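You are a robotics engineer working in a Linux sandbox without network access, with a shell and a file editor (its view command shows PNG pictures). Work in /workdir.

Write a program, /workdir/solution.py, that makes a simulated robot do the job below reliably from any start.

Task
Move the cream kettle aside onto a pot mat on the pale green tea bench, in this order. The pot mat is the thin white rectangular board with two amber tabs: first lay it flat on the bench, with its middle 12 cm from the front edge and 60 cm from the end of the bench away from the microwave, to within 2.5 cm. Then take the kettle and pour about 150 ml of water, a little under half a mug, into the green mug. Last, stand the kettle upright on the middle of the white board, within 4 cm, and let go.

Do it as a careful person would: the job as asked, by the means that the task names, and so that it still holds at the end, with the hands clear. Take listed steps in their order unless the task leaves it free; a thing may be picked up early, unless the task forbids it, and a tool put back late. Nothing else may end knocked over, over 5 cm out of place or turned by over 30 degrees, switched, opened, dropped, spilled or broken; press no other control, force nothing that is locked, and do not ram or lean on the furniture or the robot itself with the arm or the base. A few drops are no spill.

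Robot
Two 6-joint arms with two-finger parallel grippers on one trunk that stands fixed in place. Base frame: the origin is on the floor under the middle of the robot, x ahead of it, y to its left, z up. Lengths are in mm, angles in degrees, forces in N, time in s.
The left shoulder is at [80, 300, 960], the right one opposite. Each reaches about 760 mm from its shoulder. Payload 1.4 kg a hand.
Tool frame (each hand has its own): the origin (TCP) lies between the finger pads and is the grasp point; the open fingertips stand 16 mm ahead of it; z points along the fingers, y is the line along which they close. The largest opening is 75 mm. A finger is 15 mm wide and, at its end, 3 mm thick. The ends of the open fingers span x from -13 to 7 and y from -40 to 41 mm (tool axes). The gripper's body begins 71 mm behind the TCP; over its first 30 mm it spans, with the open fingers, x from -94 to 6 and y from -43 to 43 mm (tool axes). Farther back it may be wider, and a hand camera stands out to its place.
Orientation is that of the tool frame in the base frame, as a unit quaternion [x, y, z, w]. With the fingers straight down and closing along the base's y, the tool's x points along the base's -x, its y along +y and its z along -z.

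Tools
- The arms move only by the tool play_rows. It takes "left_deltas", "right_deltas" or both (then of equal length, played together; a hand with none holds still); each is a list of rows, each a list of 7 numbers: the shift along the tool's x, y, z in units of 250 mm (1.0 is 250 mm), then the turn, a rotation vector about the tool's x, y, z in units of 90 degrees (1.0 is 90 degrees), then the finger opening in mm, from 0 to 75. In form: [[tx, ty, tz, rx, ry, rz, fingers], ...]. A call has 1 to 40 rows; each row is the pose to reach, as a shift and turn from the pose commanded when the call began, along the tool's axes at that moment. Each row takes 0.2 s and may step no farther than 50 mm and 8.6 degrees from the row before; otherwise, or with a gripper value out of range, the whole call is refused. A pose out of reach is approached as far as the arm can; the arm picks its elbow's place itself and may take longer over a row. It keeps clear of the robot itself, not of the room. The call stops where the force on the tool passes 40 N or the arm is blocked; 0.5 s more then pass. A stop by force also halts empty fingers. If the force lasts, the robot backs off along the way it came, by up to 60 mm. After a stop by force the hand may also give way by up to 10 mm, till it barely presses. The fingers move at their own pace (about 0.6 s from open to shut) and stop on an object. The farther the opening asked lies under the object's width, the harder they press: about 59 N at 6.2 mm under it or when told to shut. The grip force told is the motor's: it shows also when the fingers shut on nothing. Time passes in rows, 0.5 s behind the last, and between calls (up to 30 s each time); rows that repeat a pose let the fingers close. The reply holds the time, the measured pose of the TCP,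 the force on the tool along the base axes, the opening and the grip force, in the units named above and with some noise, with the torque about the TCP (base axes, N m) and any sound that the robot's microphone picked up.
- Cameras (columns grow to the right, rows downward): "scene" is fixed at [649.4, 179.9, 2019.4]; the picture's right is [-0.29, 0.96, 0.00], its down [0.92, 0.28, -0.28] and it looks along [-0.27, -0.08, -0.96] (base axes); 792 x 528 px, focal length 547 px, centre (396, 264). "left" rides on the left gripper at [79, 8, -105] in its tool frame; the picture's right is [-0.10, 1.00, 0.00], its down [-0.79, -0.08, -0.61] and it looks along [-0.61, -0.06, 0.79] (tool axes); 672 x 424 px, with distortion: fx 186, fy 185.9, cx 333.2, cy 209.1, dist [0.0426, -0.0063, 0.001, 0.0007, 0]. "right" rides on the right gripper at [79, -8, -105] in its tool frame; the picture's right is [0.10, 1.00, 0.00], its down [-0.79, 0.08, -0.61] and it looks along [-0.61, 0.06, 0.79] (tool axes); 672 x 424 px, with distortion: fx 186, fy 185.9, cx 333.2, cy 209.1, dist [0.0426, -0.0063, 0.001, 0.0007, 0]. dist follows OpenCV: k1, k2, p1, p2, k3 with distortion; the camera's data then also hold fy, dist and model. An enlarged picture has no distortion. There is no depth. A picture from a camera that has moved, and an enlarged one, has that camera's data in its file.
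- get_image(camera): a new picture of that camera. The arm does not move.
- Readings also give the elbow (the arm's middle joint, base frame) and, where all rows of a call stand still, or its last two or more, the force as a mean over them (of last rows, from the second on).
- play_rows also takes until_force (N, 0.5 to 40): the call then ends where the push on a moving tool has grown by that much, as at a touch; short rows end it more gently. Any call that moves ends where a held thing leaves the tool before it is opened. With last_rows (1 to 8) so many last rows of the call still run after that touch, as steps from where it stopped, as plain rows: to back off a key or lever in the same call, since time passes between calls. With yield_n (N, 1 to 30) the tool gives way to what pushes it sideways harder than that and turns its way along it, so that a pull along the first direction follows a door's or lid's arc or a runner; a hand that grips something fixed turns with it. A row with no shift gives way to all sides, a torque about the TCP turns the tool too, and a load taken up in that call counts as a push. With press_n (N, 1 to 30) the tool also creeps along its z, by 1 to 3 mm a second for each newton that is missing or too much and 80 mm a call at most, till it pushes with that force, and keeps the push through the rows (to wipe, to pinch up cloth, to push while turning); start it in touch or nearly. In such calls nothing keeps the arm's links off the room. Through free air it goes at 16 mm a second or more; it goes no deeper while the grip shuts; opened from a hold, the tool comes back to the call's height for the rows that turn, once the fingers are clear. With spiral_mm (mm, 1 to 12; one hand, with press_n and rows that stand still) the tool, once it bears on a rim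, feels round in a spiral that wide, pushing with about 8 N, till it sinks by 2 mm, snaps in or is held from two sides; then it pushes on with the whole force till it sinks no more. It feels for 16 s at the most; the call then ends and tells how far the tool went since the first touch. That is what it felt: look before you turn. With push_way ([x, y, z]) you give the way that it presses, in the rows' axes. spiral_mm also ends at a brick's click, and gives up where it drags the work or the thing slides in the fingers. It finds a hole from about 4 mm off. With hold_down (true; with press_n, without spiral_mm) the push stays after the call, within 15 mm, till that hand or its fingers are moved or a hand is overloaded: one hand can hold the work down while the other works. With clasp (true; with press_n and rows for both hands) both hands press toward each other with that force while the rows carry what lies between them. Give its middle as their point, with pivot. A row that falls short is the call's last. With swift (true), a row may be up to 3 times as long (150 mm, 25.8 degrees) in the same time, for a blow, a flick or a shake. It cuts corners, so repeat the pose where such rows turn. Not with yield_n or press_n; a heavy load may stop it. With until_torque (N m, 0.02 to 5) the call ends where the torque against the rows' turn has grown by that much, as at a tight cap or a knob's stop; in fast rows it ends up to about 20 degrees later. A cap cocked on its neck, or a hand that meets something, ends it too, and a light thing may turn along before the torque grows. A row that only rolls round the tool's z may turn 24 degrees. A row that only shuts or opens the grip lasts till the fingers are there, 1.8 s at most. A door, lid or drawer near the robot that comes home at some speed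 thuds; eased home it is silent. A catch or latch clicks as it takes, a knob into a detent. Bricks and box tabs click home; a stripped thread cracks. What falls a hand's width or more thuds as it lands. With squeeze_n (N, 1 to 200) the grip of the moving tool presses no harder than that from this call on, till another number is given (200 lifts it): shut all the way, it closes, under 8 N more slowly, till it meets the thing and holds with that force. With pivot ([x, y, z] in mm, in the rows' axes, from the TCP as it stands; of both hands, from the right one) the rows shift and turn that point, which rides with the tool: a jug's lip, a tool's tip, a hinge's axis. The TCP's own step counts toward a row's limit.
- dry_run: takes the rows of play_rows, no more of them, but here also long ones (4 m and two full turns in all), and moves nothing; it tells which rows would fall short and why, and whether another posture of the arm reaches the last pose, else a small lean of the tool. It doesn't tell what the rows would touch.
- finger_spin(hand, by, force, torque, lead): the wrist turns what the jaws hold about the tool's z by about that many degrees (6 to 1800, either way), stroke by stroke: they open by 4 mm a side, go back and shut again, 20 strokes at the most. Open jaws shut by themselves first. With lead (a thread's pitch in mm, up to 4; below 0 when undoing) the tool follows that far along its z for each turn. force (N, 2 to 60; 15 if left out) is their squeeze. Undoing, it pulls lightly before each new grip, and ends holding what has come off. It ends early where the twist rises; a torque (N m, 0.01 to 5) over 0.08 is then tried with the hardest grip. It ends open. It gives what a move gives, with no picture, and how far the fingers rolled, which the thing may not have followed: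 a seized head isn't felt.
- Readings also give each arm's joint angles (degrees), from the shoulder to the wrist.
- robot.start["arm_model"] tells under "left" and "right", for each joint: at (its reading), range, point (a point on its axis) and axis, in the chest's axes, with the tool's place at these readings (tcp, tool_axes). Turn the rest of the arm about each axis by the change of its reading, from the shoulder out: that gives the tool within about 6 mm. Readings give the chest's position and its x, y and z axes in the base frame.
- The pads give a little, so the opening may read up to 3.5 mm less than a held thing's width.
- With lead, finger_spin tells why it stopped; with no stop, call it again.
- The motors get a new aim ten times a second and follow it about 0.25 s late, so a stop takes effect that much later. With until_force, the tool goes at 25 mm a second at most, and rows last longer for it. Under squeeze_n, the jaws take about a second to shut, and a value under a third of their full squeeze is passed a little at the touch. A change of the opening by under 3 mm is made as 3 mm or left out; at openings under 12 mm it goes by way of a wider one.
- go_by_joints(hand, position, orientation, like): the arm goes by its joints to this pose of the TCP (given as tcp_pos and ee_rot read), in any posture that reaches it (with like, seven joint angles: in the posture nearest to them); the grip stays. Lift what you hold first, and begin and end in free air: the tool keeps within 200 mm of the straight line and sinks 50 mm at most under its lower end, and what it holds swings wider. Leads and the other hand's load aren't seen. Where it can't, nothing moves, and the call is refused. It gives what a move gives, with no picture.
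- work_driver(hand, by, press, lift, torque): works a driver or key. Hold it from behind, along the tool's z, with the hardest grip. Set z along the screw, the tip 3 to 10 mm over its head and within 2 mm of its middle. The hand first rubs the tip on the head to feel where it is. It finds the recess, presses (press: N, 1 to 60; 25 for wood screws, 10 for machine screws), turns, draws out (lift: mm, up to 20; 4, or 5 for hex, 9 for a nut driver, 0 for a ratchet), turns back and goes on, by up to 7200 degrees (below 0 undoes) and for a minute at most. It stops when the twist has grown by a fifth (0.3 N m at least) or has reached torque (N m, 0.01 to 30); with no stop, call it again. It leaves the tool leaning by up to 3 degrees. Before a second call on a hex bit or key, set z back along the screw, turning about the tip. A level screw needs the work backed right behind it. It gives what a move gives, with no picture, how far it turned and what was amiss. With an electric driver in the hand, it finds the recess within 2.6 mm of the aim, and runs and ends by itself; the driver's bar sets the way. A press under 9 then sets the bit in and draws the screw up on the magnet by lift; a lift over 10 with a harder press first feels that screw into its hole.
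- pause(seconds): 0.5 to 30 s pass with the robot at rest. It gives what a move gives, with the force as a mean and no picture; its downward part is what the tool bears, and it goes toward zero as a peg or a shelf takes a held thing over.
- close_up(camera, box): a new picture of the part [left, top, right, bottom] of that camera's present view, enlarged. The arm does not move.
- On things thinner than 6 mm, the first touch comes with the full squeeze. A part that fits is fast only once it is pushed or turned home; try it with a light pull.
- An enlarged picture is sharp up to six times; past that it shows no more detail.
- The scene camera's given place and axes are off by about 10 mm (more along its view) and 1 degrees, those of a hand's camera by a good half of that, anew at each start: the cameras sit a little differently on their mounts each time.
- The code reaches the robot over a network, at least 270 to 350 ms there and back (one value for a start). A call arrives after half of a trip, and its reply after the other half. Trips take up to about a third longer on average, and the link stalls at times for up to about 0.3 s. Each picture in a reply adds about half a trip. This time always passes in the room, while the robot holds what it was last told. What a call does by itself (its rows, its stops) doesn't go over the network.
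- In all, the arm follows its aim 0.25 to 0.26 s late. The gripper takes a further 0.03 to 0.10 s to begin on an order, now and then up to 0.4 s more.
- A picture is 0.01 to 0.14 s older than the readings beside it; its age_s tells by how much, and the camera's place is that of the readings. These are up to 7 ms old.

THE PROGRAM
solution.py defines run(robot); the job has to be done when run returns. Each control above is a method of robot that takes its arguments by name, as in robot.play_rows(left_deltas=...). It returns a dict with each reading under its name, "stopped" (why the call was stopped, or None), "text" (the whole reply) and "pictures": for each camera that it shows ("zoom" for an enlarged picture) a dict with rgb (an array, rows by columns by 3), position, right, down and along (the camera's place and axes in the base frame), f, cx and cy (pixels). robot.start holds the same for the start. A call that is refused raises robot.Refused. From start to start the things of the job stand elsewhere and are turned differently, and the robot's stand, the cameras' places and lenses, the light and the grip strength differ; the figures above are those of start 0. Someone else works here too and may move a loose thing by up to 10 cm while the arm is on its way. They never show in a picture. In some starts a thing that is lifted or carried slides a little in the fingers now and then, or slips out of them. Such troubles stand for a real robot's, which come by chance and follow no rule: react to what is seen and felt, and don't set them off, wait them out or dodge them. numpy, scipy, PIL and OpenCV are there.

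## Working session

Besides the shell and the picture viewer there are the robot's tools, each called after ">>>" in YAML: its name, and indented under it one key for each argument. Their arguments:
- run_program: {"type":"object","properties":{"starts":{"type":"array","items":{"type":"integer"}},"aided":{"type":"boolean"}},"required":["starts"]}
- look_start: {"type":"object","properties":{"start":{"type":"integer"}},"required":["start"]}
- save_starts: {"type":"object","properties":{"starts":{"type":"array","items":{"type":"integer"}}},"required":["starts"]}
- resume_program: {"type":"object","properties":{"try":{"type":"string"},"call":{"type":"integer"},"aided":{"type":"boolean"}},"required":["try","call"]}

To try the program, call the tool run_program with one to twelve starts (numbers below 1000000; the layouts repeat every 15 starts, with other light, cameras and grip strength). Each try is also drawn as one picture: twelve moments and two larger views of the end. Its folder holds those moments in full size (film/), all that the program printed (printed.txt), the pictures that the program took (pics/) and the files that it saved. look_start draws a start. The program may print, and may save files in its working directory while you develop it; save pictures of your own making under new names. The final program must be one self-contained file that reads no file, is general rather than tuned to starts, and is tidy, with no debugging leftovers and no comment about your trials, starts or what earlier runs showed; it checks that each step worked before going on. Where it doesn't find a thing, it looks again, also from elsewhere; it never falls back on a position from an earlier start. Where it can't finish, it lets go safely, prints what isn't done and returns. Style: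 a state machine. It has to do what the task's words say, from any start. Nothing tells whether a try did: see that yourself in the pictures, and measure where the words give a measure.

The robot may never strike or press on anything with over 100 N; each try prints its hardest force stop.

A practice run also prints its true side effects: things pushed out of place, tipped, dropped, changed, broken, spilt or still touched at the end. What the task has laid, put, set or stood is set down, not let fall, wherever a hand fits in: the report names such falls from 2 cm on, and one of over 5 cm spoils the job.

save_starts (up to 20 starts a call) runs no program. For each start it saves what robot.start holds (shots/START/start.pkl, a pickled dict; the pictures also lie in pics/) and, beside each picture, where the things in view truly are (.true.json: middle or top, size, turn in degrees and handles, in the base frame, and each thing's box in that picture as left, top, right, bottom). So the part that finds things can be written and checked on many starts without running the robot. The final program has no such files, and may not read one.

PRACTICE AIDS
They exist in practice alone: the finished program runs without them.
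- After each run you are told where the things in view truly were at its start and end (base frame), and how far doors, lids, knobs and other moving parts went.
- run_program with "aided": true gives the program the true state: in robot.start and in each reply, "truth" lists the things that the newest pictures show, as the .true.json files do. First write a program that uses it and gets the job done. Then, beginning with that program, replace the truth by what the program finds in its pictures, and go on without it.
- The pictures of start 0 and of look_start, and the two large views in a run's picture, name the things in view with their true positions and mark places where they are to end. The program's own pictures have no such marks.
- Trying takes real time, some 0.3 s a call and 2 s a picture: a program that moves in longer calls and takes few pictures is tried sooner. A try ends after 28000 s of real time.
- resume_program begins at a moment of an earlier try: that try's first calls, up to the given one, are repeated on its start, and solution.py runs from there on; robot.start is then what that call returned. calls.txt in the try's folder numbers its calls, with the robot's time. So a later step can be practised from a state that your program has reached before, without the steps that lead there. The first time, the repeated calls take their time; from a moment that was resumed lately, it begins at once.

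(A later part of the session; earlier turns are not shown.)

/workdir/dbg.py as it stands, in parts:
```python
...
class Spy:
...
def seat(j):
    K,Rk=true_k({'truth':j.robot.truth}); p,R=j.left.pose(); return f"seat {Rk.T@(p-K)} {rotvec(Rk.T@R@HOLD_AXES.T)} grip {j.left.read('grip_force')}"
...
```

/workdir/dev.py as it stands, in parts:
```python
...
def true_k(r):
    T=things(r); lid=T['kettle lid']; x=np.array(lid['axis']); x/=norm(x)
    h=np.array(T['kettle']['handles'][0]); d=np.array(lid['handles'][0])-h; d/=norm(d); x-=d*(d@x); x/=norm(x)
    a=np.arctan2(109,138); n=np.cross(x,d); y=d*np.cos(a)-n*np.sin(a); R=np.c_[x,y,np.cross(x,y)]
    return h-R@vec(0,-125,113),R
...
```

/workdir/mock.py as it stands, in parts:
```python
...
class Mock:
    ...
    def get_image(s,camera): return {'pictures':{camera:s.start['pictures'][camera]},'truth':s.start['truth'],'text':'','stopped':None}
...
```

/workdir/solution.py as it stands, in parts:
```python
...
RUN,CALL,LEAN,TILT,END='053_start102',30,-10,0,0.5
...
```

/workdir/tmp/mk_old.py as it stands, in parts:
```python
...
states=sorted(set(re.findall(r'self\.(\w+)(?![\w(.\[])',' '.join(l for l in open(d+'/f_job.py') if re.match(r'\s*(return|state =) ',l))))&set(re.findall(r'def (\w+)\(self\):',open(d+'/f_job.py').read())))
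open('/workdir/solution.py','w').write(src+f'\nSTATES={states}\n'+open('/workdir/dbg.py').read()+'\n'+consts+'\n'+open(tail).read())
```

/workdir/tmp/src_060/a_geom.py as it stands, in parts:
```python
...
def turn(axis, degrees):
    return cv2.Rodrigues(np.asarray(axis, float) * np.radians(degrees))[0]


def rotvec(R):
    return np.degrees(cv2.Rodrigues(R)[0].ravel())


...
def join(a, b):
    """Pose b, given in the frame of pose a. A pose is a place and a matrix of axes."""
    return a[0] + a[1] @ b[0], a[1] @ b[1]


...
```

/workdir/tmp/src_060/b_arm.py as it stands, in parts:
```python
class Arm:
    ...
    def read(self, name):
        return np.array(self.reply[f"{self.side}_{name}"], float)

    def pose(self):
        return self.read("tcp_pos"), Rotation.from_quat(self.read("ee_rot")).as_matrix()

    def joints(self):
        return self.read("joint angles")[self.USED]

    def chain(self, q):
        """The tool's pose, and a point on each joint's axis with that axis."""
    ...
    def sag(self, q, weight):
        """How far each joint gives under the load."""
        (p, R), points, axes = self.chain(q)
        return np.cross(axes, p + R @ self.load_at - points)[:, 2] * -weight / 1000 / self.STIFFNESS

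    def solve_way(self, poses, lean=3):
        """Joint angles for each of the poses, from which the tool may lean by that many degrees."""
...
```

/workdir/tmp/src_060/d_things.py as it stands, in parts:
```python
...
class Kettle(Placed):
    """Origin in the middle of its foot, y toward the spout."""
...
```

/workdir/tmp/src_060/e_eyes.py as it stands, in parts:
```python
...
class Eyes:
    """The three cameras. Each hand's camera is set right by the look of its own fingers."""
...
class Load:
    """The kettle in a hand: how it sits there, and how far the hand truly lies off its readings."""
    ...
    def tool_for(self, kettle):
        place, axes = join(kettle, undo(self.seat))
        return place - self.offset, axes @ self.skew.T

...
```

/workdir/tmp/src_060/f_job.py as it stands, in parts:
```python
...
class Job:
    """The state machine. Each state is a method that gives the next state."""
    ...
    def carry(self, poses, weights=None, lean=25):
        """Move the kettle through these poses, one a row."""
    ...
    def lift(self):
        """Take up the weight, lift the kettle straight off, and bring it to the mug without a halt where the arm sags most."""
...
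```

```bash
cd /workdir && python3 build.py && cmp solution.py tmp/solution_060.py && echo clean && cat src/b_arm.py && sed -n 1,83p src/e_eyes.py && cat tmp/tail14.py && cat tmp/mk_old.py
```

```text
clean
class Arm:
    """One arm. Its joints are soft, so each aim is led by what load and friction take."""

    STIFFNESS = np.radians([80, 80, 80, 10, 10, 10])   # N m a degree
    FRICTION = vec(0.3, 0.7, 0.7, 0.7, 0.6, 0.5)       # degrees that a joint trails
    RESERVE = vec(0, 0, 15, 6, 0, 0)                   # degrees of the range that are kept for the lead
    USED = [0, 1, 3, 4, 5, 6]                          # the readings that belong to real joints
    HAND = vec([0, 0, -25], [-55, 0, -100], [55, 0, -105])

    def __init__(self, robot, side):
        self.robot, self.side, self.reply = robot, side, robot.start
        model, chest = robot.start["arm_model"][side], vec(*robot.start["chest position"])
        self.zero = np.array(model["at"])[self.USED]
        self.stops = np.array(model["range"])[self.USED] + [1.0, -1.0]
        self.limits = self.stops + np.outer(self.RESERVE, [1, -1])
        self.points = np.array(model["point"])[self.USED] + chest
        self.axes = np.array([np.array(model["axis"][i]) / norm(model["axis"][i]) for i in self.USED])
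        self.tool = np.array(model["tcp"]) + chest, Rotation.from_matrix(np.array(model["tool_axes"]).T).as_matrix()
        self.opening = 75.0
        self.weight, self.load_at = 0.0, np.zeros(3)
        self.start_afresh()

    def start_afresh(self):
        """Take the measured pose as the commanded one, as the robot does after a stop."""
        self.command = self.pose()
        self.aim = self.pose()
        self.q = self.joints()
        self.drag, self.trim = np.zeros(6), np.zeros(6)

    def read(self, name):
        return np.array(self.reply[f"{self.side}_{name}"], float)

    def pose(self):
        return self.read("tcp_pos"), Rotation.from_quat(self.read("ee_rot")).as_matrix()

    def joints(self):
        return self.read("joint angles")[self.USED]

    def chain(self, q):
        """The tool's pose, and a point on each joint's axis with that axis."""
        R, t, points, axes = np.eye(3), np.zeros(3), [], []
        for point, axis, angle in zip(self.points, self.axes, q - self.zero):
            points.append(R @ point + t)
            axes.append(R @ axis)
            R = R @ turn(axis, angle)
            t = points[-1] - R @ point
        return (R @ self.tool[0] + t, R @ self.tool[1]), np.array(points), np.array(axes)

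    def balls(self, q):
        """The middles of balls of 50 mm radius that fill the arm and its hand."""
        (p, R), points, _ = self.chain(q)
        upper_arm, forearm = np.linspace(points[1], points[2], 4), np.linspace(points[2], points[3], 4)
        return np.vstack([upper_arm, forearm, points[4:], p + self.HAND @ R.T])

    def solve(self, pose, q):
        """Joint angles near q for the pose. Where a joint is at its limit, the place goes before the axes."""
        for _ in range(40):
            (p, R), points, axes = self.chain(q)
            miss = np.r_[pose[0] - p, 50 * np.radians(rotvec(pose[1] @ R.T))]
            J = np.c_[np.cross(axes, p - points), 50 * axes]
            for _ in range(2):
                change = np.degrees(np.linalg.solve(J @ J.T + 9 * np.eye(6), J @ miss))
                J[np.where(change < 0, q <= self.limits[:, 0], q >= self.limits[:, 1])] = 0
            largest = np.abs(change).max()
            if largest < 0.01:
                break
            q = np.clip(q + change * min(1, 15 / largest), *self.limits.T)
        return q

    def sag(self, q, weight):
        """How far each joint gives under the load."""
        (p, R), points, axes = self.chain(q)
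        return np.cross(axes, p + R @ self.load_at - points)[:, 2] * -weight / 1000 / self.STIFFNESS

    def solve_way(self, poses, lean=3):
        """Joint angles for each of the poses, from which the tool may lean by that many degrees."""
        q, way = self.q, []
        for pose in poses:
            q = self.solve(pose, q)
            distance, angle = apart(self.chain(q)[0], pose)
            if distance > 10 or angle > lean:
                raise Trouble(f"the {self.side} arm does not reach {np.round(pose[0])}")
            way.append(q)
        return way

    def go(self, *poses, step=25, angle=5, **options):
        """Move along straight lines through the poses."""
        return self.follow(self.solve_way(fill_in([self.aim, *poses], step, angle), lean=25), **options)

    def swing(self, *targets, **options):
        """Move joint by joint through these sets of joint angles."""
        way = [self.q]
        for q in targets:
            way += list(np.linspace(way[-1], q, int(np.ceil(np.abs(q - way[-1]).max() / 6)) + 1)[1:])
        return len(way) == 1 or self.follow(way[1:], **options)

    def follow(self, way, weights=None, opening=None, rest=0, **options):
        """Move through joint angles, one set a row. Tells whether it got to the end."""
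        if opening is not None:
            self.opening = float(opening)
        weights = np.full(len(way), self.weight) if weights is None else weights
        aims = [self.command]
        for q, weight in zip(way, weights):
            self.drag = np.clip(self.drag + 3 * (q - self.q), -self.FRICTION, self.FRICTION)
            self.q, self.weight = q, weight
            led = q - self.sag(q, weight) + self.drag + self.trim
            aims.append(self.chain(np.clip(led, *self.stops.T))[0])
        self.aim = self.chain(self.q)[0]
        rows = fill_in(aims, 48, 8.2) + aims[-1:] * rest
        return all(self.play(rows[i:i + 40], **options) for i in range(0, len(rows), 40))

    def play(self, poses, **options):
        p, R = self.command
        rows = [[*(R.T @ (a - p) / 250), *(rotvec(R.T @ B) / 90), self.opening] for a, B in poses]
        self.reply = self.robot.play_rows(**{f"{self.side}_deltas": np.array(rows).tolist()}, **options)
        self.command = poses[-1]
        if self.reply["stopped"] or "out of reach" in self.reply["text"]:
            self.start_afresh()
            return False
        return True

    def hold(self, rows, **options):
        return self.follow([self.q], rest=rows - 1, **options)

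    def settle(self, within=2.5, rounds=3):
        """Work off what the readings still differ from the aim."""
        for _ in range(rounds):
            distance, angle = apart(self.pose(), self.aim)
            if distance < within and angle < 0.4 * within:
                break
            short = self.q - self.joints()
            self.drag = np.clip(self.drag + 2 * short, -self.FRICTION, self.FRICTION)
            self.trim = self.trim + 0.7 * short
            self.hold(1)
HOLD_AXES = tool_axes(-4, 11, -4)                      # of the tool on the handle, in the kettle's frame


class Eyes:
    """The three cameras. Each hand's camera is set right by the look of its own fingers."""

    DOUBT = {"scene": (10, 1), "left": (6, 3), "right": (6, 3)}

    def __init__(self, robot, arms):
        self.robot, self.arms = robot, arms
        self.mounts = {"scene": upright((0, 0, 0))}
        for arm, gripper in zip(arms, self.grippers()):
            view = View(robot.start["pictures"][arm.side], (5, 0.6))
            for reach in (8, 6, 4, 3, 3):
                marks = view.marks(gripper, reach)
                for _ in range(2):
                    adjust([marks], [view], slack=reach)
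            self.mounts[arm.side] = join(undo(view.guess), view.pose)
        self.frames = {"scene": self.view("scene", robot.start["pictures"]["scene"])}

    def grippers(self):
        return [Gripper(arm.pose(), arm.read("finger_gap")) for arm in self.arms]

    def view(self, camera, picture):
        view = View(picture, self.DOUBT[camera], self.grippers())
        view.pose = view.guess = join(view.pose, self.mounts[camera])
        return view

    def learn(self, camera, view):
        """Keep the correction that fitting has made to this view."""
        self.mounts[camera] = join(self.mounts[camera], join(undo(view.guess), view.pose))

    def look(self, camera):
        self.frames[camera] = self.view(camera, self.robot.get_image(camera=camera)["pictures"][camera])
        return self.frames[camera]

    def zoom(self, camera, middles, radius):
        """An enlarged view of balls round these points. The camera has not moved since its last look."""
        frame = self.frames[camera]
        poles = np.reshape(middles, (-1, 1, 3)) + radius * np.r_[frame.pose[1].T, -frame.pose[1].T]
        pixels = frame.project(poles).reshape(-1, 2)
        low, high = np.clip([pixels.min(axis=0), pixels.max(axis=0)], 0, frame.size)
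        size = frame.size * np.clip(np.max((high - low) / frame.size), 1 / 6, 1)
        corner = np.clip((low + high - size) / 2, 0, frame.size - size)
        box = np.r_[corner, corner + size].astype(int).tolist()
        return self.view(camera, self.robot.close_up(camera=camera, box=box)["pictures"]["zoom"])


class Load:
    """The kettle in a hand: how it sits there, and how far the hand truly lies off its readings."""

    MOST_TWIST = 23

    def __init__(self, arm, seen):
        self.arm, self.seat = arm, join(undo(arm.pose()), seen)
        self.offset, self.skew = np.zeros(3), np.eye(3)
        standing = turn(Z, yaw(seen[1]))
        self.correct((arm.pose()[0] + standing @ seen[1].T @ (seen[0] - arm.pose()[0]), standing))

    def kettle_at(self, tool):
        return join((tool[0] + self.offset, tool[1] @ self.skew), self.seat)

    def tool_for(self, kettle):
        place, axes = join(kettle, undo(self.seat))
        return place - self.offset, axes @ self.skew.T

    def correct(self, seen):
        place, axes = join(seen, undo(self.seat))
        self.offset, self.skew = place - self.arm.pose()[0], self.arm.pose()[1].T @ axes
        self.arm.load_at = self.skew @ (self.seat[0] + self.seat[1] @ Kettle.HEAVY)

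    def twist(self):
        """The kettle's axes, in those that it has when it sits in the fingers as it should."""
        return HOLD_AXES @ self.skew @ self.seat[1]

    def askew(self):
        return norm(rotvec(self.twist())) > self.MOST_TWIST

    def pose(self):
        return self.kettle_at(self.arm.pose())

    def aim(self):
        return self.kettle_at(self.arm.aim)
def restore_quiet(robot,run,call):
    s=pickle.load(open(f'/workdir/runs/{run}/states.pkl','rb'))[call]
    def init(self,robot,arms): self.robot,self.arms,self.mounts,self.frames=robot,arms,s['mounts'],{}
    Eyes.__init__=init; j=Job(Spy(robot)); vars(j).update(s['job'])
    for a,d in zip((j.left,j.right),s['arms']): vars(a).update(d)
    if s['load']: j.load=Load.__new__(Load); vars(j.load).update(s['load'],arm=j.left)
    return j
def run(robot):
    j=restore_quiet(robot,RUN,CALL)
    arm=j.left; carry=j.carry
    def tell(tag):
        r=j.robot.get_image(camera='scene'); K,Rk=true_k(r); j.robot.get_image(camera='left')
        print(tag,'K',K,rotvec(Rk),seat(j),'tcp',arm.pose()[0],'gap',arm.read('finger_gap'),'F',arm.read('force'))
    def car(poses,weights=None,**o):
        n=len(poses); share=np.interp(np.arange(n),[5,12,n-10,n-1],[0,1,1,END])
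        out=[]
        for p,s in zip(poses,share):
            R=turn(Y,LEAN*s)@turn(X,-TILT*s*(END==0 or 1)*min(1,(n-1-len(out))/20)); out.append(join(p,(Kettle.GRIP-R@Kettle.GRIP+Z*s*TILT*3*min(1,(n-1-len(out))/20),R)))
        try: carry(out,weights,**o)
        except Trouble as e: print(e)
        tell('end')
        raise SystemExit
    j.carry=car
    try: j.lift()
    except SystemExit: pass
    print('\n'*2+' '*300)
import glob,sys,re
d,tail,consts=sys.argv[1:4]
src='\n\n\n'.join(open(f).read().strip('\n') for f in sorted(glob.glob(d+'/*.py')))+'\n'
states=sorted(set(re.findall(r'self\.(\w+)(?![\w(.\[])',' '.join(l for l in open(d+'/f_job.py') if re.match(r'\s*(return|state =) ',l))))&set(re.findall(r'def (\w+)\(self\):',open(d+'/f_job.py').read())))
open('/workdir/solution.py','w').write(src+f'\nSTATES={states}\n'+open('/workdir/dbg.py').read()+'\n'+consts+'\n'+open(tail).read())
```

```bash
cd /workdir && cat src/d_things.py | sed -n 1,184p; cat dbg.py
```

```text
def strokes(*parts):
    """Join parts of an outline: points, directions along and outward, and the contrast."""
    return [np.vstack([np.broadcast_to(part[i], np.shape(part[0])) for part in parts]) for i in range(4)]


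def ring(radius, height, contrast, outward=(1, 0), count=40):
    """A level circle. Outward is given as its parts away from the axis and upward."""
    angles = np.arange(count) * 2 * np.pi / count
    spokes = np.c_[np.cos(angles), np.sin(angles), np.zeros(count)]
    return radius * spokes + height * Z, np.cross(Z, spokes), outward[0] * spokes + outward[1] * Z, contrast


def only(part, keep):
    return [np.broadcast_to(values, part[0].shape)[keep] for values in part]


def line(start, end, outward, contrast, count):
    return np.linspace(start, end, 2 * count + 1)[1::2], (end - start) / norm(end - start), outward, contrast


def frame(middle, first, second, contrast, spacing):
    """A rectangle with these half sides."""
    return [line(middle + s * a - b, middle + s * a + b, s * a / norm(a), contrast, max(1, int(2 * norm(b) / spacing)))
            for a, b in ((first, second), (second, first)) for s in (-1, 1)]


def flanks(eye, profile, contrast, count):
    """The two sides of a turned body, given as heights and radii, as the eye sees them."""
    heights = np.linspace(profile[0][0], profile[0][-1], 2 * count + 1)[1::2]
    radii = np.interp(heights, *profile)
    taper = np.interp(heights + 0.5, *profile) - np.interp(heights - 0.5, *profile)
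    cosine = (radii + taper * (eye[2] - heights)) / norm(eye[:2])
    parts = []
    for side in (-1, 1):
        angles = np.arctan2(eye[1], eye[0]) + side * np.arccos(np.clip(cosine, -1, 1))
        spokes = np.c_[np.cos(angles), np.sin(angles), np.zeros(count)]
        part = radii[:, None] * spokes + heights[:, None] * Z, taper[:, None] * spokes + Z, spokes, contrast
        parts.append(only(part, np.abs(cosine) < 0.9))
    return parts


def within_turned(points, profile):
    return np.hypot(points[..., 0], points[..., 1]) < np.interp(points[..., 2], *profile, left=0, right=0) - 1.5


class Kettle(Placed):
    """Origin in the middle of its foot, y toward the spout."""

    HEIGHTS = vec(13, 100, 190)
    RADII = vec(79.3, 69.3, 58.9)
    FOOT = vec(78.2, 15.0, 77.8, 0.4)                  # radius and height of its upper and its lower edge
    LID = vec(58.2, 197.7, 58.5, 195.0)                # the same for the lid
    HANDLE = vec([-76, 34.5], [-110, 44.2], [-120.8, 52.7], [-127.2, 67.2],
                 [-121.6, 157.7], [-113.5, 172], [-98.4, 179.8], [-66, 177.2])
    TUBE = vec(10.8)
    GAUGE = vec(77.3, 33.7, 65.8, 143.8, 12.2, 168.2)  # radius and height of its ends, half its width, bearing
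    SPOUT = vec(21.4, 55.0, 194.8, 6.1, 74.5, 193.5)
    SWITCH = vec(113.0, 22.0, 14.0, 11.0, 209.5)       # radius and height of its middle, half its sides, bearing
    LIP = vec(0, 78, 194)
    GRIP = vec(0, -125, 101)
    HEAVY = vec(0, 0, 60)
    MIDDLE = vec(0, 0, 100)

    def outline(self, eye):
        lid, shoulder = ring(*self.LID[:2], DARK), ring(*self.LID[2:4], DARK, (1, -1))
        foot, sole = ring(*self.FOOT[:2], DARK, (-1, 1)), ring(*self.FOOT[2:], DARK, (1, -1))
        near, round_ = lid[0][:, :2] @ eye[:2] > 0, lid[0][:, 1] < 40
        from_above = eye[2] > self.LID[1] + 30
        parts = [*flanks(eye, (self.HEIGHTS, self.RADII), ANY, 18), only(foot, near), only(sole, near),
                 only(lid, round_ & ~near & from_above), only(shoulder, round_ & near)]
        front = heading(self.GAUGE[5])
        if eye @ front > max(90, 0.25 * norm(eye)):
            low, high = self.GAUGE[0] * front + self.GAUGE[1] * Z, self.GAUGE[2] * front + self.GAUGE[3] * Z
            parts += frame((low + high) / 2, (high - low) / 2, self.GAUGE[4] * np.cross(Z, front), DARK, 7)
        if from_above:
            parts += [line(self.SPOUT[:3] * [s, 1, 1], self.SPOUT[3:] * [s, 1, 1], s * X + Y, ANY, 4) for s in (-1, 1)]
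            out = heading(self.SWITCH[4])
            middle = self.SWITCH[0] * out + self.SWITCH[1] * Z
            parts += frame(middle, self.SWITCH[2] * out, self.SWITCH[3] * np.cross(Z, out), DARK, 6)[1:]
        path = np.c_[np.zeros(len(self.HANDLE)), self.HANDLE]
        for start, end, count in zip(path, path[1:], (5, 3, 3, 12, 2, 2, 4)):
            points, along, _, _ = line(start, end, X, DARK, count)
            sight = np.cross(np.cross(along, eye - points), along)
            distance = np.maximum(np.linalg.norm(sight, axis=1, keepdims=True), self.TUBE + 1)
            sight, sine = sight / distance, self.TUBE / distance
            aside = np.cross(along, sight) * np.sqrt(1 - sine ** 2)
            parts += [(points + self.TUBE * (s * aside + sine * sight), along, s * aside, DARK) for s in (-1, 1)]
        return strokes(*parts)

    def holds(self, points):
        return within_turned(points, ([0, *self.HEIGHTS, 198], [77, *self.RADII, 60]))


class Mug(Placed):
    """Origin in the middle of its foot."""

    HEIGHTS = vec(8, 50, 92)
    RADII = vec(37.3, 38.0, 39.0)
    LINING = vec(37.6, 95.0)                           # radius and height of the white lining's edge
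    RIM = vec(39.0, 94.0)
    SOLE = vec(36.5, 1.9)
    MIDDLE = vec(0, 0, 50)
    BORE, FLOOR = 33.8, 5.5
    LEVELS = np.arange(1, 92, 0.5)
    LEAST_QUALITY = 0.33

    def outline(self, eye):
        rim, sole = ring(*self.RIM, 2 * GREEN, count=32), ring(*self.SOLE, 2 * GREEN, count=32)
        facing = rim[0][:, :2] @ eye[:2] / self.RIM[0] - self.RIM[0]
        return strokes(ring(*self.LINING, -2 * GREEN, count=32), only(rim, facing < 0), only(sole, facing > 40),
                       *flanks(eye, (self.HEIGHTS, self.RADII), 2 * GREEN, 10))

    def holds(self, points):
        return within_turned(points, ([4, 92], [35, 37]))


class Mat(Placed):
    """Origin in the middle of its underside, y along its length."""

    HALF = vec(75.0, 100.0)
    TAB = vec(61.5, 10.0, 14.5)                        # where the tabs' middles are, and their half sides
    THICK = 4.0
    MIDDLE = vec(0, 0, 2)

    def outline(self, eye):
        top = self.THICK * Z
        tabs = [part for s in (-1, 1) for part in frame(top + s * self.TAB[0] * X, self.TAB[1] * X, self.TAB[2] * Y, AMBER, 5)]
        return strokes(*frame(top, self.HALF[0] * X, self.HALF[1] * Y, WHITE, 8), *tabs)


class Bench(Placed):
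    """Origin at the corner of its top between the front edge and the end away from the microwave."""

    SLAB = vec(30.0)

    def outline(self, eye):
        below = -self.SLAB * Z * (eye[0] < 0)
        return strokes(line(below, below + 1000 * Y, -X, 3 * GREEN, 80), line(0 * X, 520 * X, -Y, 3 * GREEN, 60))


class Gripper(Placed):
    """In the tool's frame. Its outline is that of the fingers in their own hand's camera."""

    INNER = vec([-6.3, 14], [-18.5, 0.4], [-44, -38.7])                          # x and z on a finger's inner face
    OUTER = vec([5.6, 2.6, 13], [6.1, 6.8, -12.4], [8.2, 21.3, -52.7], [9.3, 20.6, -66])     # y counted from that face
    MIDDLE = vec(-40, 0, -100)

    def __init__(self, pose, gap):
        super().__init__(pose, np.zeros(6))
        self.gap = float(gap)

    def outline(self, eye):
        parts = []
        for side in (-1, 1):
            inner = np.insert(self.INNER, 1, 0, axis=1)
            for path, outward in ((inner, -Y - X), (self.OUTER, Y)):
                path = (path + self.gap / 2 * Y) * [1, side, 1]
                parts += [line(a, b, outward * [1, side, 1], DARK, 7) for a, b in zip(path, path[1:])]
        return strokes(*parts)

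    def holds(self, points):
        x, y, z = points[..., 0], np.abs(points[..., 1]), points[..., 2]
        root = (20 - z) / 88
        fingers = (root > 0) & (root < 1) & (np.abs(y - self.gap / 2 - 13 * root) < 5 + 13 * root)
        fingers &= (x < 10) & (x > -14 - 65 * root)
        body = (z <= -66) & (z > -115) & (y < 45) & (x < 6) & (x > -96)
        wrist = (z <= -115) & (z > -240) & (np.hypot(x + 44, y) < 36)
        return fingers | body | wrist


def water_line(view, mug):
    """For each height in the mug, how much bluer its far wall is just below it than just above; NaN where out of sight."""
    eye = mug.local(view.pose[0])
    angles = np.arctan2(eye[1], eye[0]) + np.radians(np.linspace(120, 240, 41))
    wall = Mug.BORE * np.c_[np.cos(angles), np.sin(angles), 0 * angles] + Mug.LEVELS[:, None, None] * Z
    mouth = wall + (eye - wall) * (Mug.LINING[1] - wall[..., 2:]) / (eye[2] - wall[..., 2:])
    pixels = view.project(mug.world(wall))
    seen = (np.hypot(mouth[..., 0], mouth[..., 1]) < Mug.BORE + 0.5) & view.inside(pixels)
    seen[seen] = ~view.hidden(mug.world(wall[seen]), None)
    blue = np.where(seen, sample(view.softened(1.0), pixels) @ BLUE, np.nan)
    below = sum(np.roll(blue, k, axis=0) for k in (1, 2, 3, 4, 5, 6))
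    steps = (below - np.roll(below, -7, axis=0)) / 6
    steps[:6] = steps[-6:] = np.nan
    return np.array([np.nanmedian(row) if np.isfinite(row).sum() >= 10 else np.nan for row in steps])
# development wrapper: logs each state with the truth beside it
import sys; sys.path.insert(0,'/workdir')
from dev import things,true_mug,true_k,extra,quiet_end
import pickle,time,traceback
np.set_printoptions(precision=1,suppress=True,linewidth=220)
LOG=[]; FINDS=[]
class Spy:
    def __init__(s,r): s.r=r; s.start=r.start; s.Refused=r.Refused; s.truth=r.start.get('truth',[]); s.t=0; s.n=0; s.seen=set()
    def __getattr__(s,name):
        def call(**k):
            r=getattr(s.r,name)(**k); s.n+=1
            if r.get('truth'): s.truth=r['truth']
            s.t=r.get('time_s',s.t)
            e=[l for l in (extra(r) or []) if name=='play_rows' and not l.startswith('stops so far')]
            if e: print('   >>',s.n,s.t,e)
            return r
        return call
_find=find
def find(view,thing,*a,**k):
    q=type(thing).LEAST_QUALITY; thing.LEAST_QUALITY=-1; t=time.process_time()
    m=_find(view,thing,*a,**k); del thing.LEAST_QUALITY
    if m: del m.thing.LEAST_QUALITY
    ok=m is not None and m.quality()>q
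    FINDS.append(f"{type(thing).__name__}@{getattr(view,'tag','')}:"+(f"{m.quality():.2f}/{len(m.points)}" if m else '--')+('' if ok else '!'))
    return m if ok else None
_view=Eyes.view
def view(self,camera,picture):
    v=_view(self,camera,picture); v.tag=f"{camera[0]}{getattr(self.robot,'n',0)}"; return v
Eyes.view=view
_wl=water_line
def water_line(v,m):
    w=_wl(v,m); ok=np.isfinite(w)
    FINDS.append(f"W {Mug.LEVELS[np.nanargmax(w)]}:{np.nanmax(w):.3f} seen {Mug.LEVELS[ok].min()}" if ok.any() else 'W blind'); return w
def facts(j,name):
    T=things({'truth':j.robot.truth}); o=[]
    try:
        if name in('survey','slide_mat','check') and 'place mat blank' in T:
            m=T['place mat blank']; by=T['tea bench']['top'][1]
            o.append(f"mat true {(np.array(m['centre'])-[450,by-150,902])[:2]} yaw {m['yaw']}")
        if name=='survey': o.append(f"est {(j.mat.pose[0]-j.goal)[:2]}")
        if name=='check' and T: K,Rk=true_k({'truth':j.robot.truth}); o.append(f"kettle-mat {K-m['centre']} tilt {tilt(Rk):.1f}")
        if name in('find_mug','aim') and 'mug' in T: o.append(f"mug err {(j.mug-true_mug(T))[:2]}")
        if name in('find_kettle','approach','grip','turn_kettle') and T:
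            K,Rk=true_k({'truth':j.robot.truth}); o.append(f"K {K} yaw {yaw(Rk):.0f} est-true {j.kettle[0]-K} {rotvec(j.kettle[1]@Rk.T)} seen {join(undo(j.kettle),j.left.pose())[0]-Kettle.GRIP} e {j.left.q[2]:.0f} gap {j.left.read('finger_gap')}")
        if j.load and name!='grip' and T:
            K,Rk=true_k({'truth':j.robot.truth}); P=j.load.pose()
            if name in('aim','pour','lift','line_up'):
                lip=lambda k,m: turn(Z,-j.bearing)@(k[0]+k[1]@Kettle.LIP-m)
                o.append(f"lip true {lip((K,Rk),true_mug(T))} est {lip(P,j.mug+95*Z)} tilt {tilt(Rk):.1f} rot err {Rk.T@rotvec(P[1]@Rk.T)}")
            elif name!='gauge': o.append(f"K {K} tilt {tilt(Rk):.1f} est-true {P[0]-K} {rotvec(P[1]@Rk.T)}")
    except KeyError as e: o.append(f'no {e}')
    if j.load and name in('grip','lift','hover','bring_back') and T: o.append(seat(j))
    if j.load and name not in('aim','gauge'): o.append(f"trk {j.left.pose()[0]-j.left.aim[0]} lead {norm(j.left.pose()[0]-j.left.command[0]):.0f} gap {j.left.read('finger_gap')}")
    if name=='line_up': o.append(f'bearing {j.bearing} view {j.viewpoint}')
    if name=='gauge': o.append(f'level {j.level}')
    if name=='pour': o.append(f'peak {j.peak:.1f}')
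    return ' '.join(o)
SNAPS={}
ARM_KEYS='command aim q drag trim opening weight load_at'.split()
def save_state(j,name):
    import copy as cp
    SNAPS[j.robot.n]=cp.deepcopy(dict(name=name,arms=[{k:getattr(a,k) for k in ARM_KEYS} for a in (j.left,j.right)],mounts=j.eyes.mounts,mat=j.mat and j.mat.pose,
        load=j.load and {k:v for k,v in vars(j.load).items() if k!='arm'},job={k:v for k,v in vars(j).items() if k not in('robot','left','right','eyes','mat','load')}))
    pickle.dump(SNAPS,open('states.pkl','wb'))
def restore(robot,run,call):
    s=pickle.load(open(f'/workdir/runs/{run}/states.pkl','rb'))[call]
    def init(self,robot,arms): self.robot,self.arms,self.mounts,self.frames=robot,arms,s['mounts'],{}
    Eyes.__init__=init; j=Job(Spy(robot)); vars(j).update(s['job'])
    for a,d in zip((j.left,j.right),s['arms']): vars(a).update(d)
    if s['mat']: j.mat=Mat(s['mat'],(60,60,0,0,0,10))
    if s['load']: j.load=Load.__new__(Load); vars(j.load).update(s['load'],arm=j.left)
    j.visits[s['name']]-=1; j.eyes.look('scene'); j.eyes.look('right')
    return j,s['name']
def seat(j):
    K,Rk=true_k({'truth':j.robot.truth}); p,R=j.left.pose(); return f"seat {Rk.T@(p-K)} {rotvec(Rk.T@R@HOLD_AXES.T)} grip {j.left.read('grip_force')}"
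def wrap(name):
    f=getattr(Job,name)
    def g(self):
        save_state(self,name)
        try: return f(self)
        except Exception as e:
            if not isinstance(e,Trouble): traceback.print_exc(file=sys.stdout)
            raise
        finally:
            print(f"{self.robot.n} {self.robot.t} [{name}]",facts(self,name),*FINDS); FINDS.clear()
    g.__name__=name; setattr(Job,name,g)
for n in STATES: wrap(n)
def run(robot):
    j=Job(Spy(robot)); j.run()
    print('\n'*2+' '*1500)
    print('END',j.robot.t,'level',j.level,'peak',round(j.peak,1),'todo',j.to_do,{k:v for k,v in j.visits.items() if v>1})
```

```bash
cd /workdir && sed -i 's/    j.carry=car/    globals()["save_state"]=lambda *a: None; j.carry=car/' tmp/tail14.py && python3 tmp/mk_old.py tmp/src_052 tmp/tail14.py "RUN,CALL,LEAN,TILT,END='053_start102',30,-10,0,0.5" && grep -n "def lift" -A16 tmp/src_052/f_job.py
```

```text
232:    def lift(self):
233-        """Take up the weight, lift the kettle straight off, and bring it to the mug without a halt where the arm sags most."""
234-        self.turn_right_arm(AWAY)
235-        self.choose_bearing()
236-        place, axes = start = self.load.pose()
237-        off, over, clear = ((place + vec(-back, 0, up), turn(Z, -angle) @ axes)
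238-                            for back, up, angle in ((0, 40, 4), (0, 68, 10), (10, 95, 16)))
239-        way = [start] * 3 + fill_in([start, off], 5.1, 5) + fill_in([off, over, clear], 15, 5)
240-        way += self.arch(clear, self.at_mug(ARRIVING), 24)
241-        self.carry(way, np.minimum(self.weight(), self.left.weight + 2 * np.arange(1, len(way) + 1)))
242-        return self.line_up if POUR in self.to_do else self.bring_back
243-
244-    def weight(self):
245-        return FULL_WEIGHT - WATER_WEIGHT * (POUR not in self.to_do)
246-
247-    # Pouring
248-
```

>>> resume_program:
  try: "053_start102"
  call: 30
  aided: true

```text
start 102: the program ran to its end; ended at 81 s after 3 calls; force stops 0; side effects: kettle is still touched; kettle doesn't lie flat; picture: runs/074_start102/film.png
truly, at the start (base frame, mm): place mat blank middle [383.0, -130.0, 902.0], turned -90.0 degrees; tea bench top [608.0, 100.0, 900.0], turned -90.0 degrees; kettle middle [688.0, 87.0, 1014.0], turned -90.0 degrees; mug middle [425.0, 200.0, 947.0], turned 108.0 degrees; microwave timer dial middle [438.0, 417.0, 997.0], turned to 0.0 degrees (shut 0.0, open 300.0); teaspoon middle [370.0, -458.0, 907.0], turned -90.0 degrees; microwave power dial middle [438.0, 417.0, 1094.0], turned to 180.0 degrees (shut 0.0, open 180.0); kitchen scale tare button middle [442.0, -493.0, 919.0], slid to -0.0 (shut 0.0, open 2.0); kitchen scale middle [528.0, -438.0, 909.0], turned -90.0 degrees; tea bench first drawer middle [511.0, 430.0, 797.0], slid to 0.0 (shut 0.0, open 320.0); microwave door middle [466.0, 646.0, 1041.0], turned to 0.0 degrees (shut 0.0, open 100.0); kettle switch middle [591.0, 63.0, 938.0], turned to 0.0 degrees (shut 0.0, open 14.0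); tea bench second drawer middle [511.0, -230.0, 797.0], slid to 0.0 (shut 0.0, open 320.0); toaster browning dial middle [540.0, -168.0, 938.0], turned to 100.0 degrees (shut 0.0, open 250.0); kettle lid middle [689.0, 115.0, 1115.0], turned to -0.0 degrees (shut 0.0, open 82.0); kettle base middle [688.0, 118.0, 911.0], turned -90.0 degrees
truly, at the end (base frame, mm): place mat blank middle [450.0, -40.0, 902.0], turned -90.0 degrees; tea bench top [608.0, 100.0, 900.0], turned -90.0 degrees; kettle middle [599.0, 94.0, 1039.0], turned -108.0 degrees; mug middle [425.0, 200.0, 947.0], turned 108.0 degrees; kettle lid middle [640.0, 130.0, 1128.0], turned to -0.0 degrees (shut 0.0, open 82.0); kettle switch middle [480.0, 98.0, 999.0], turned to -0.0 degrees (shut 0.0, open 14.0); toaster lever middle [649.0, -138.0, 1026.0], slid to -0.0 (shut 0.0, open 76.0); teaspoon middle [370.0, -458.0, 907.0], turned -90.0 degrees; toaster middle [680.0, -138.0, 995.0], turned -90.0 degrees; kettle base middle [688.0, 118.0, 911.0], turned -90.0 degrees; toaster browning dial middle [540.0, -168.0, 938.0], turned to 100.0 degrees (shut 0.0, open 250.0); kitchen scale tare button middle [442.0, -493.0, 919.0], slid to -0.0 (shut 0.0, open 2.0); kitchen scale middle [528.0, -438.0, 909.0], turned -90.0 degrees; tea bench second drawer middle [511.0, -230.0, 797.0], slid to 0.0 (shut 0.0, open 320.0); mug middle [768.0, -298.0, 947.0], turned 30.0 degrees; microwave power dial middle [438.0, 417.0, 1094.0], turned to 180.0 degrees (shut 0.0, open 180.0)
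truly, parts that move: microwave timer dial turns from 0 (shut) to 300 (open) degrees: 0 at the start, 0 to 0 on the way, 0 at the end; microwave power dial turns from 0 (shut) to 180 (open) degrees: 180 at the start, 180 to 180 on the way, 180 at the end; kitchen scale tare button slides from 0 (shut) to 2 (open) mm: -0 at the start, -0 to -0 on the way, -0 at the end; tea bench first drawer slides from 0 (shut) to 320 (open) mm: 0 at the start, 0 to 0 on the way, 0 at the end; microwave door turns from 0 (shut) to 100 (open) degrees: 0 at the start, 0 to 0 on the way, 0 at the end; kettle switch turns from 0 (shut) to 14 (open) degrees: 0 at the start, 0 to 0 on the way, -0 at the end; tea bench second drawer slides from 0 (shut) to 320 (open) mm: 0 at the start, 0 to 0 on the way, 0 at the end; toaster browning dial turns from 0 (shut) to 250 (open) degrees: 100 at the start, 100 to 100 on the way, 100 at the end
   >> 1 79.9 ['stopped in row 20 (left hand): the held thing left the tool; the commanded pose is now the measured one']
the kettle slipped out
end K [576.4 113.9 941.1] [ -9.1  17.9 -19.8] seat [  -5.  -126.9  156.1] [-8.1 -7.9 -1.7] grip 60.0 tcp [ 583.9   13.4 1115.3] gap 22.1 F [ -0.3  -0.4 -11.2]
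3 79.9 [lift] lip true [ 88.6 217.1 112.3] est [ 70.3 226.6 177. ] tilt 19.8 rot err [-0.2 -7.6  1.3] seat [  -5.  -126.9  156.1] [-8.1 -7.9 -1.7] grip 60.0 trk [0. 0. 0.] lead 0 gap 22.1
```

```bash
cd /workdir && ls runs/074_start102/pics runs/074_start102/film; cat src/a_geom.py | sed -n 1,105p
```

```text
runs/074_start102/film:
00_74s.png
01_74s.png
02_80s.png
03_80s.png
04_80s.png
05_80s.png
06_80s.png
07_80s.png
08_80s.png
09_80s.png
10_81s.png
11_81s.png

runs/074_start102/pics:
041_left.json
041_left.png
044_scene.json
044_scene.png
045_left.json
045_left.png
"""Lay the pot mat in its place, pour 150 ml from the kettle into the green mug, and stand the kettle on the mat.

The right hand slides the mat, and then serves as a camera. The left hand takes the kettle by its handle from the
side, and tips it over the mug in short pours, between which the water's level is read. Things are found by fitting
their outlines to the edges in the pictures. Lengths are in mm, angles in degrees and forces in N.
"""

from collections import Counter
from contextlib import suppress
from copy import copy
from dataclasses import dataclass, replace

import cv2
import numpy as np
from scipy import ndimage
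from scipy.optimize import differential_evolution
from scipy.spatial.distance import cdist
from scipy.spatial.transform import Rotation

X, Y, Z = np.eye(3)


class Trouble(Exception):
    """A step that cannot be finished."""


class Lost(Trouble):
    """The kettle has left the fingers."""


class Stopped(Trouble):
    """The left arm has met something."""


def vec(*values):
    return np.array(values, float)


def norm(v):
    return float(np.linalg.norm(v))


def turn(axis, degrees):
    return cv2.Rodrigues(np.asarray(axis, float) * np.radians(degrees))[0]


def rotvec(R):
    return np.degrees(cv2.Rodrigues(R)[0].ravel())


def from_rotvec(degrees):
    return turn(degrees, 1.0)


def heading(degrees):
    return vec(np.cos(np.radians(degrees)), np.sin(np.radians(degrees)), 0)


def tool_axes(azimuth, pitch, roll=0.0):
    """Fingers toward the azimuth and pitched down; level, the camera is below them."""
    return turn(Z, azimuth) @ turn(Y, pitch + 90) @ turn(Z, roll)


def yaw(R):
    return np.degrees(np.arctan2(R[1, 0] - R[0, 1], R[0, 0] + R[1, 1]))


def tilt(R):
    return np.degrees(np.arccos(np.clip(R[2, 2], -1, 1)))


def upright(place, degrees=0.0):
    return np.array(place, float), turn(Z, degrees)


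def join(a, b):
    """Pose b, given in the frame of pose a. A pose is a place and a matrix of axes."""
    return a[0] + a[1] @ b[0], a[1] @ b[1]


def undo(a):
    return -a[1].T @ a[0], a[1].T


def moved(a, shift):
    return a[0] + shift, a[1]


def apart(a, b):
    """The distance and the angle between two poses."""
    return norm(b[0] - a[0]), norm(rotvec(b[1] @ a[1].T))


def between(a, b, share):
    """The pose at that share of the way from pose a to pose b."""
    return a[0] + (b[0] - a[0]) * share, from_rotvec(rotvec(b[1] @ a[1].T) * share) @ a[1]


def fill_in(poses, step, angle):
    """The way along the poses after the first, in even steps of at most that size."""
    way = []
    for a, b in zip(poses, poses[1:]):
        count = int(np.ceil(max(*np.divide(apart(a, b), (step, angle)), 1)))
        way += [between(a, b, i / count) for i in range(1, count + 1)]
    return way
```

View /workdir/runs/074_start102/film.png

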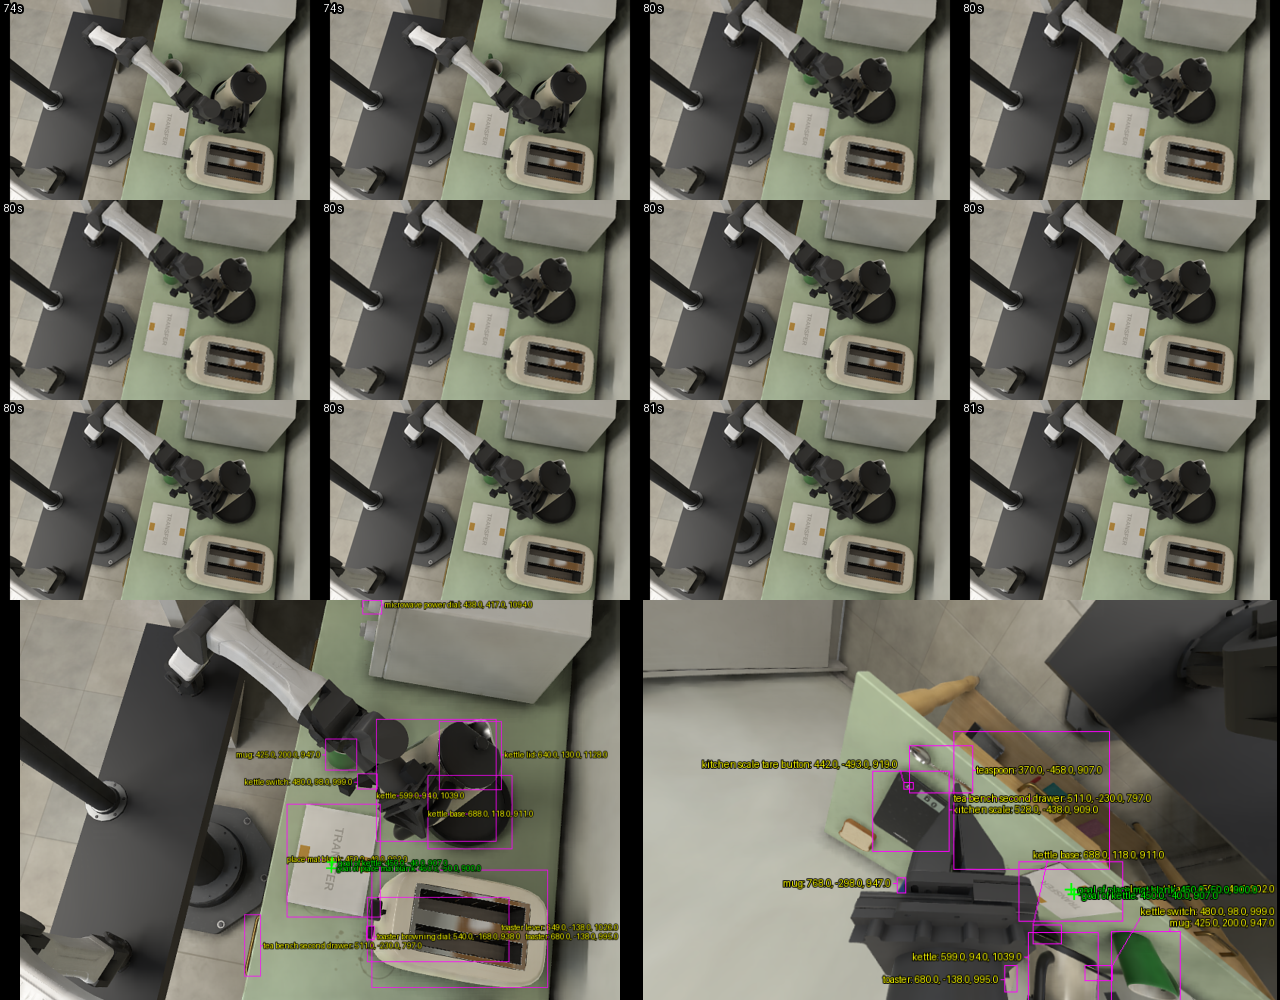

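```bash
cd /workdir && cat > tmp/tail15.py <<'EOF'
def restore_quiet(robot,run,call):
    s=pickle.load(open(f'/workdir/runs/{run}/states.pkl','rb'))[call]
    def init(self,robot,arms): self.robot,self.arms,self.mounts,self.frames=robot,arms,s['mounts'],{}
    Eyes.__init__=init; j=Job(Spy(robot)); vars(j).update(s['job'])
    for a,d in zip((j.left,j.right),s['arms']): vars(a).update(d)
    if s['load']: j.load=Load.__new__(Load); vars(j.load).update(s['load'],arm=j.left)
    return j
def run(robot):
    j=restore_quiet(robot,RUN,CALL)
    arm=j.left; carry=j.carry
    def tell(tag):
        r=j.robot.get_image(camera='scene'); K,Rk=true_k(r); arm.reply=r
        print(tag,r['time_s'],'K',K,rotvec(Rk),seat(j),'tcp',arm.pose()[0],'q',arm.joints(),'gap',arm.read('finger_gap'),'F',arm.read('force'))
    def car(poses,weights=None,**o):
        n=len(poses); share=np.interp(np.arange(n),[5,12,n-10,n-1],[0,1,1,END])
        out=[]
        for p,s in zip(poses,share):
            R=turn(Y,LEAN*s); out.append(join(p,(Kettle.GRIP-R@Kettle.GRIP,R)))
        way=arm.solve_way([j.load.tool_for(p) for p in out],25)
        for i in (10,14,17,20,23): print(i,'aim',arm.chain(way[i])[0][0],way[i],'sag',arm.sag(way[i],13.5))
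        try: carry(out,weights,**o)
        except Trouble as e: print(e)
        print('reply',arm.reply['time_s'],arm.pose()[0],arm.joints(),arm.read('finger_gap'),arm.read('force'))
        for i in range(2): tell('end')
        j.robot.get_image(camera='left')
        raise SystemExit
    globals()["save_state"]=lambda *a: None; j.carry=car
    try: j.lift()
    except SystemExit: pass
    print(arm.limits.T)
    print('\n'*2+' '*300)
EOF
python3 tmp/mk_old.py tmp/src_052 tmp/tail15.py "RUN,CALL,LEAN,END='053_start102',30,-10,0.5"
```

```text
(no output)
```

>>> resume_program:
  try: "053_start102"
  call: 30
  aided: true

```text
start 102: the program crashed; ended at 81 s after 2 calls; force stops 0; side effects: kettle is still touched; kettle doesn't lie flat; picture: runs/075_start102/film.png
truly, at the start (base frame, mm): place mat blank middle [383.0, -130.0, 902.0], turned -90.0 degrees; tea bench top [608.0, 100.0, 900.0], turned -90.0 degrees; kettle middle [688.0, 87.0, 1014.0], turned -90.0 degrees; mug middle [425.0, 200.0, 947.0], turned 108.0 degrees; microwave timer dial middle [438.0, 417.0, 997.0], turned to 0.0 degrees (shut 0.0, open 300.0); teaspoon middle [370.0, -458.0, 907.0], turned -90.0 degrees; microwave power dial middle [438.0, 417.0, 1094.0], turned to 180.0 degrees (shut 0.0, open 180.0); kitchen scale tare button middle [442.0, -493.0, 919.0], slid to -0.0 (shut 0.0, open 2.0); kitchen scale middle [528.0, -438.0, 909.0], turned -90.0 degrees; tea bench first drawer middle [511.0, 430.0, 797.0], slid to 0.0 (shut 0.0, open 320.0); microwave door middle [466.0, 646.0, 1041.0], turned to 0.0 degrees (shut 0.0, open 100.0); kettle switch middle [591.0, 63.0, 938.0], turned to 0.0 degrees (shut 0.0, open 14.0); tea bench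 second drawer middle [511.0, -230.0, 797.0], slid to 0.0 (shut 0.0, open 320.0); toaster browning dial middle [540.0, -168.0, 938.0], turned to 100.0 degrees (shut 0.0, open 250.0); kettle lid middle [689.0, 115.0, 1115.0], turned to -0.0 degrees (shut 0.0, open 82.0); kettle base middle [688.0, 118.0, 911.0], turned -90.0 degrees
truly, at the end (base frame, mm): place mat blank middle [450.0, -40.0, 902.0], turned -90.0 degrees; tea bench top [608.0, 100.0, 900.0], turned -90.0 degrees; kettle middle [604.0, 90.0, 1040.0], turned -112.0 degrees; mug middle [425.0, 200.0, 947.0], turned 108.0 degrees; kettle lid middle [649.0, 123.0, 1128.0], turned to -0.0 degrees (shut 0.0, open 82.0); kettle switch middle [486.0, 101.0, 1000.0], turned to -0.0 degrees (shut 0.0, open 14.0); toaster lever middle [649.0, -138.0, 1026.0], slid to -0.0 (shut 0.0, open 76.0); teaspoon middle [370.0, -458.0, 907.0], turned -90.0 degrees; toaster middle [680.0, -138.0, 995.0], turned -90.0 degrees; kettle base middle [688.0, 118.0, 911.0], turned -90.0 degrees; toaster browning dial middle [540.0, -168.0, 938.0], turned to 100.0 degrees (shut 0.0, open 250.0); kitchen scale tare button middle [442.0, -493.0, 919.0], slid to -0.0 (shut 0.0, open 2.0); kitchen scale middle [528.0, -438.0, 909.0], turned -90.0 degrees; tea bench second drawer middle [511.0, -230.0, 797.0], slid to 0.0 (shut 0.0, open 320.0); mug middle [768.0, -298.0, 947.0], turned 30.0 degrees; microwave power dial middle [438.0, 417.0, 1094.0], turned to 180.0 degrees (shut 0.0, open 180.0)
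truly, parts that move: microwave timer dial turns from 0 (shut) to 300 (open) degrees: 0 at the start, 0 to 0 on the way, 0 at the end; microwave power dial turns from 0 (shut) to 180 (open) degrees: 180 at the start, 180 to 180 on the way, 180 at the end; kitchen scale tare button slides from 0 (shut) to 2 (open) mm: -0 at the start, -0 to -0 on the way, -0 at the end; tea bench first drawer slides from 0 (shut) to 320 (open) mm: 0 at the start, 0 to 0 on the way, 0 at the end; microwave door turns from 0 (shut) to 100 (open) degrees: 0 at the start, 0 to 0 on the way, 0 at the end; kettle switch turns from 0 (shut) to 14 (open) degrees: 0 at the start, 0 to 0 on the way, -0 at the end; tea bench second drawer slides from 0 (shut) to 320 (open) mm: 0 at the start, 0 to 0 on the way, 0 at the end; toaster browning dial turns from 0 (shut) to 250 (open) degrees: 100 at the start, 100 to 100 on the way, 100 at the end
^^^^^^^^^^^^^^^^^^^^^^^^^^^^^^^^^^^^^^^^^^^^^^^^^^^^^^^^^^^^^^^^^^^^
  File "solution.py", line 1366, in car
    for i in range(2): tell('end')
                       ~~~~^^^^^^^
  File "solution.py", line 1355, in tell
    print(tag,r['time_s'],'K',K,rotvec(Rk),seat(j),'tcp',arm.pose()[0],'q',arm.joints(),'gap',arm.read('finger_gap'),'F',arm.read('force'))
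              ~^^^^^^^^^^
KeyError: 'time_s'
Traceback (most recent call last):
  File "solution.py", line 1329, in g
    try: return f(self)
                ~^^^^^^
  File "solution.py", line 999, in lift
    self.carry(way, np.minimum(self.weight(), self.left.weight + 2 * np.arange(1, len(way) + 1)))
    ~~~~~~~~~~^^^^^^^^^^^^^^^^^^^^^^^^^^^^^^^^^^^^^^^^^^^^^^^^^^^^^^^^^^^^^^^^^^^^^^^^^^^^^^^^^^^
  File "solution.py", line 1366, in car
    for i in range(2): tell('end')
                       ~~~~^^^^^^^
  File "solution.py", line 1355, in tell
    print(tag,r['time_s'],'K',K,rotvec(Rk),seat(j),'tcp',arm.pose()[0],'q',arm.joints(),'gap',arm.read('finger_gap'),'F',arm.read('force'))
              ~^^^^^^^^^^
KeyError: 'time_s'

During handling of the above exception, another exception occurred:

Traceback (most recent call last):
  File "solution.py", line 1370, in run
    try: j.lift()
         ~~~~~~^^
  File "solution.py", line 1334, in g
    print(f"{self.robot.n} {self.robot.t} [{name}]",facts(self,name),*FINDS); FINDS.clear()
                                                    ~~~~~^^^^^^^^^^^
  File "solution.py", line 1301, in facts
    if j.load and name in('grip','lift','hover','bring_back') and T: o.append(seat(j))
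                                                                              ~~~~^^^
  File "solution.py", line 1324, in seat
    K,Rk=true_k({'truth':j.robot.truth}); p,R=j.left.pose(); return f"seat {Rk.T@(p-K)} {rotvec(Rk.T@R@HOLD_AXES.T)} grip {j.left.read('grip_force')}"
                                              ~~~~~~~~~~~^^
  File "solution.py", line 141, in pose
    return self.read("tcp_pos"), Rotation.from_quat(self.read("ee_rot")).as_matrix()
           ~~~~~~~~~^^^^^^^^^^^
  File "solution.py", line 138, in read
    return np.array(self.reply[f"{self.side}_{name}"], float)
                    ~~~~~~~~~~^^^^^^^^^^^^^^^^^^^^^^^
KeyError: 'left_tcp_pos'
```

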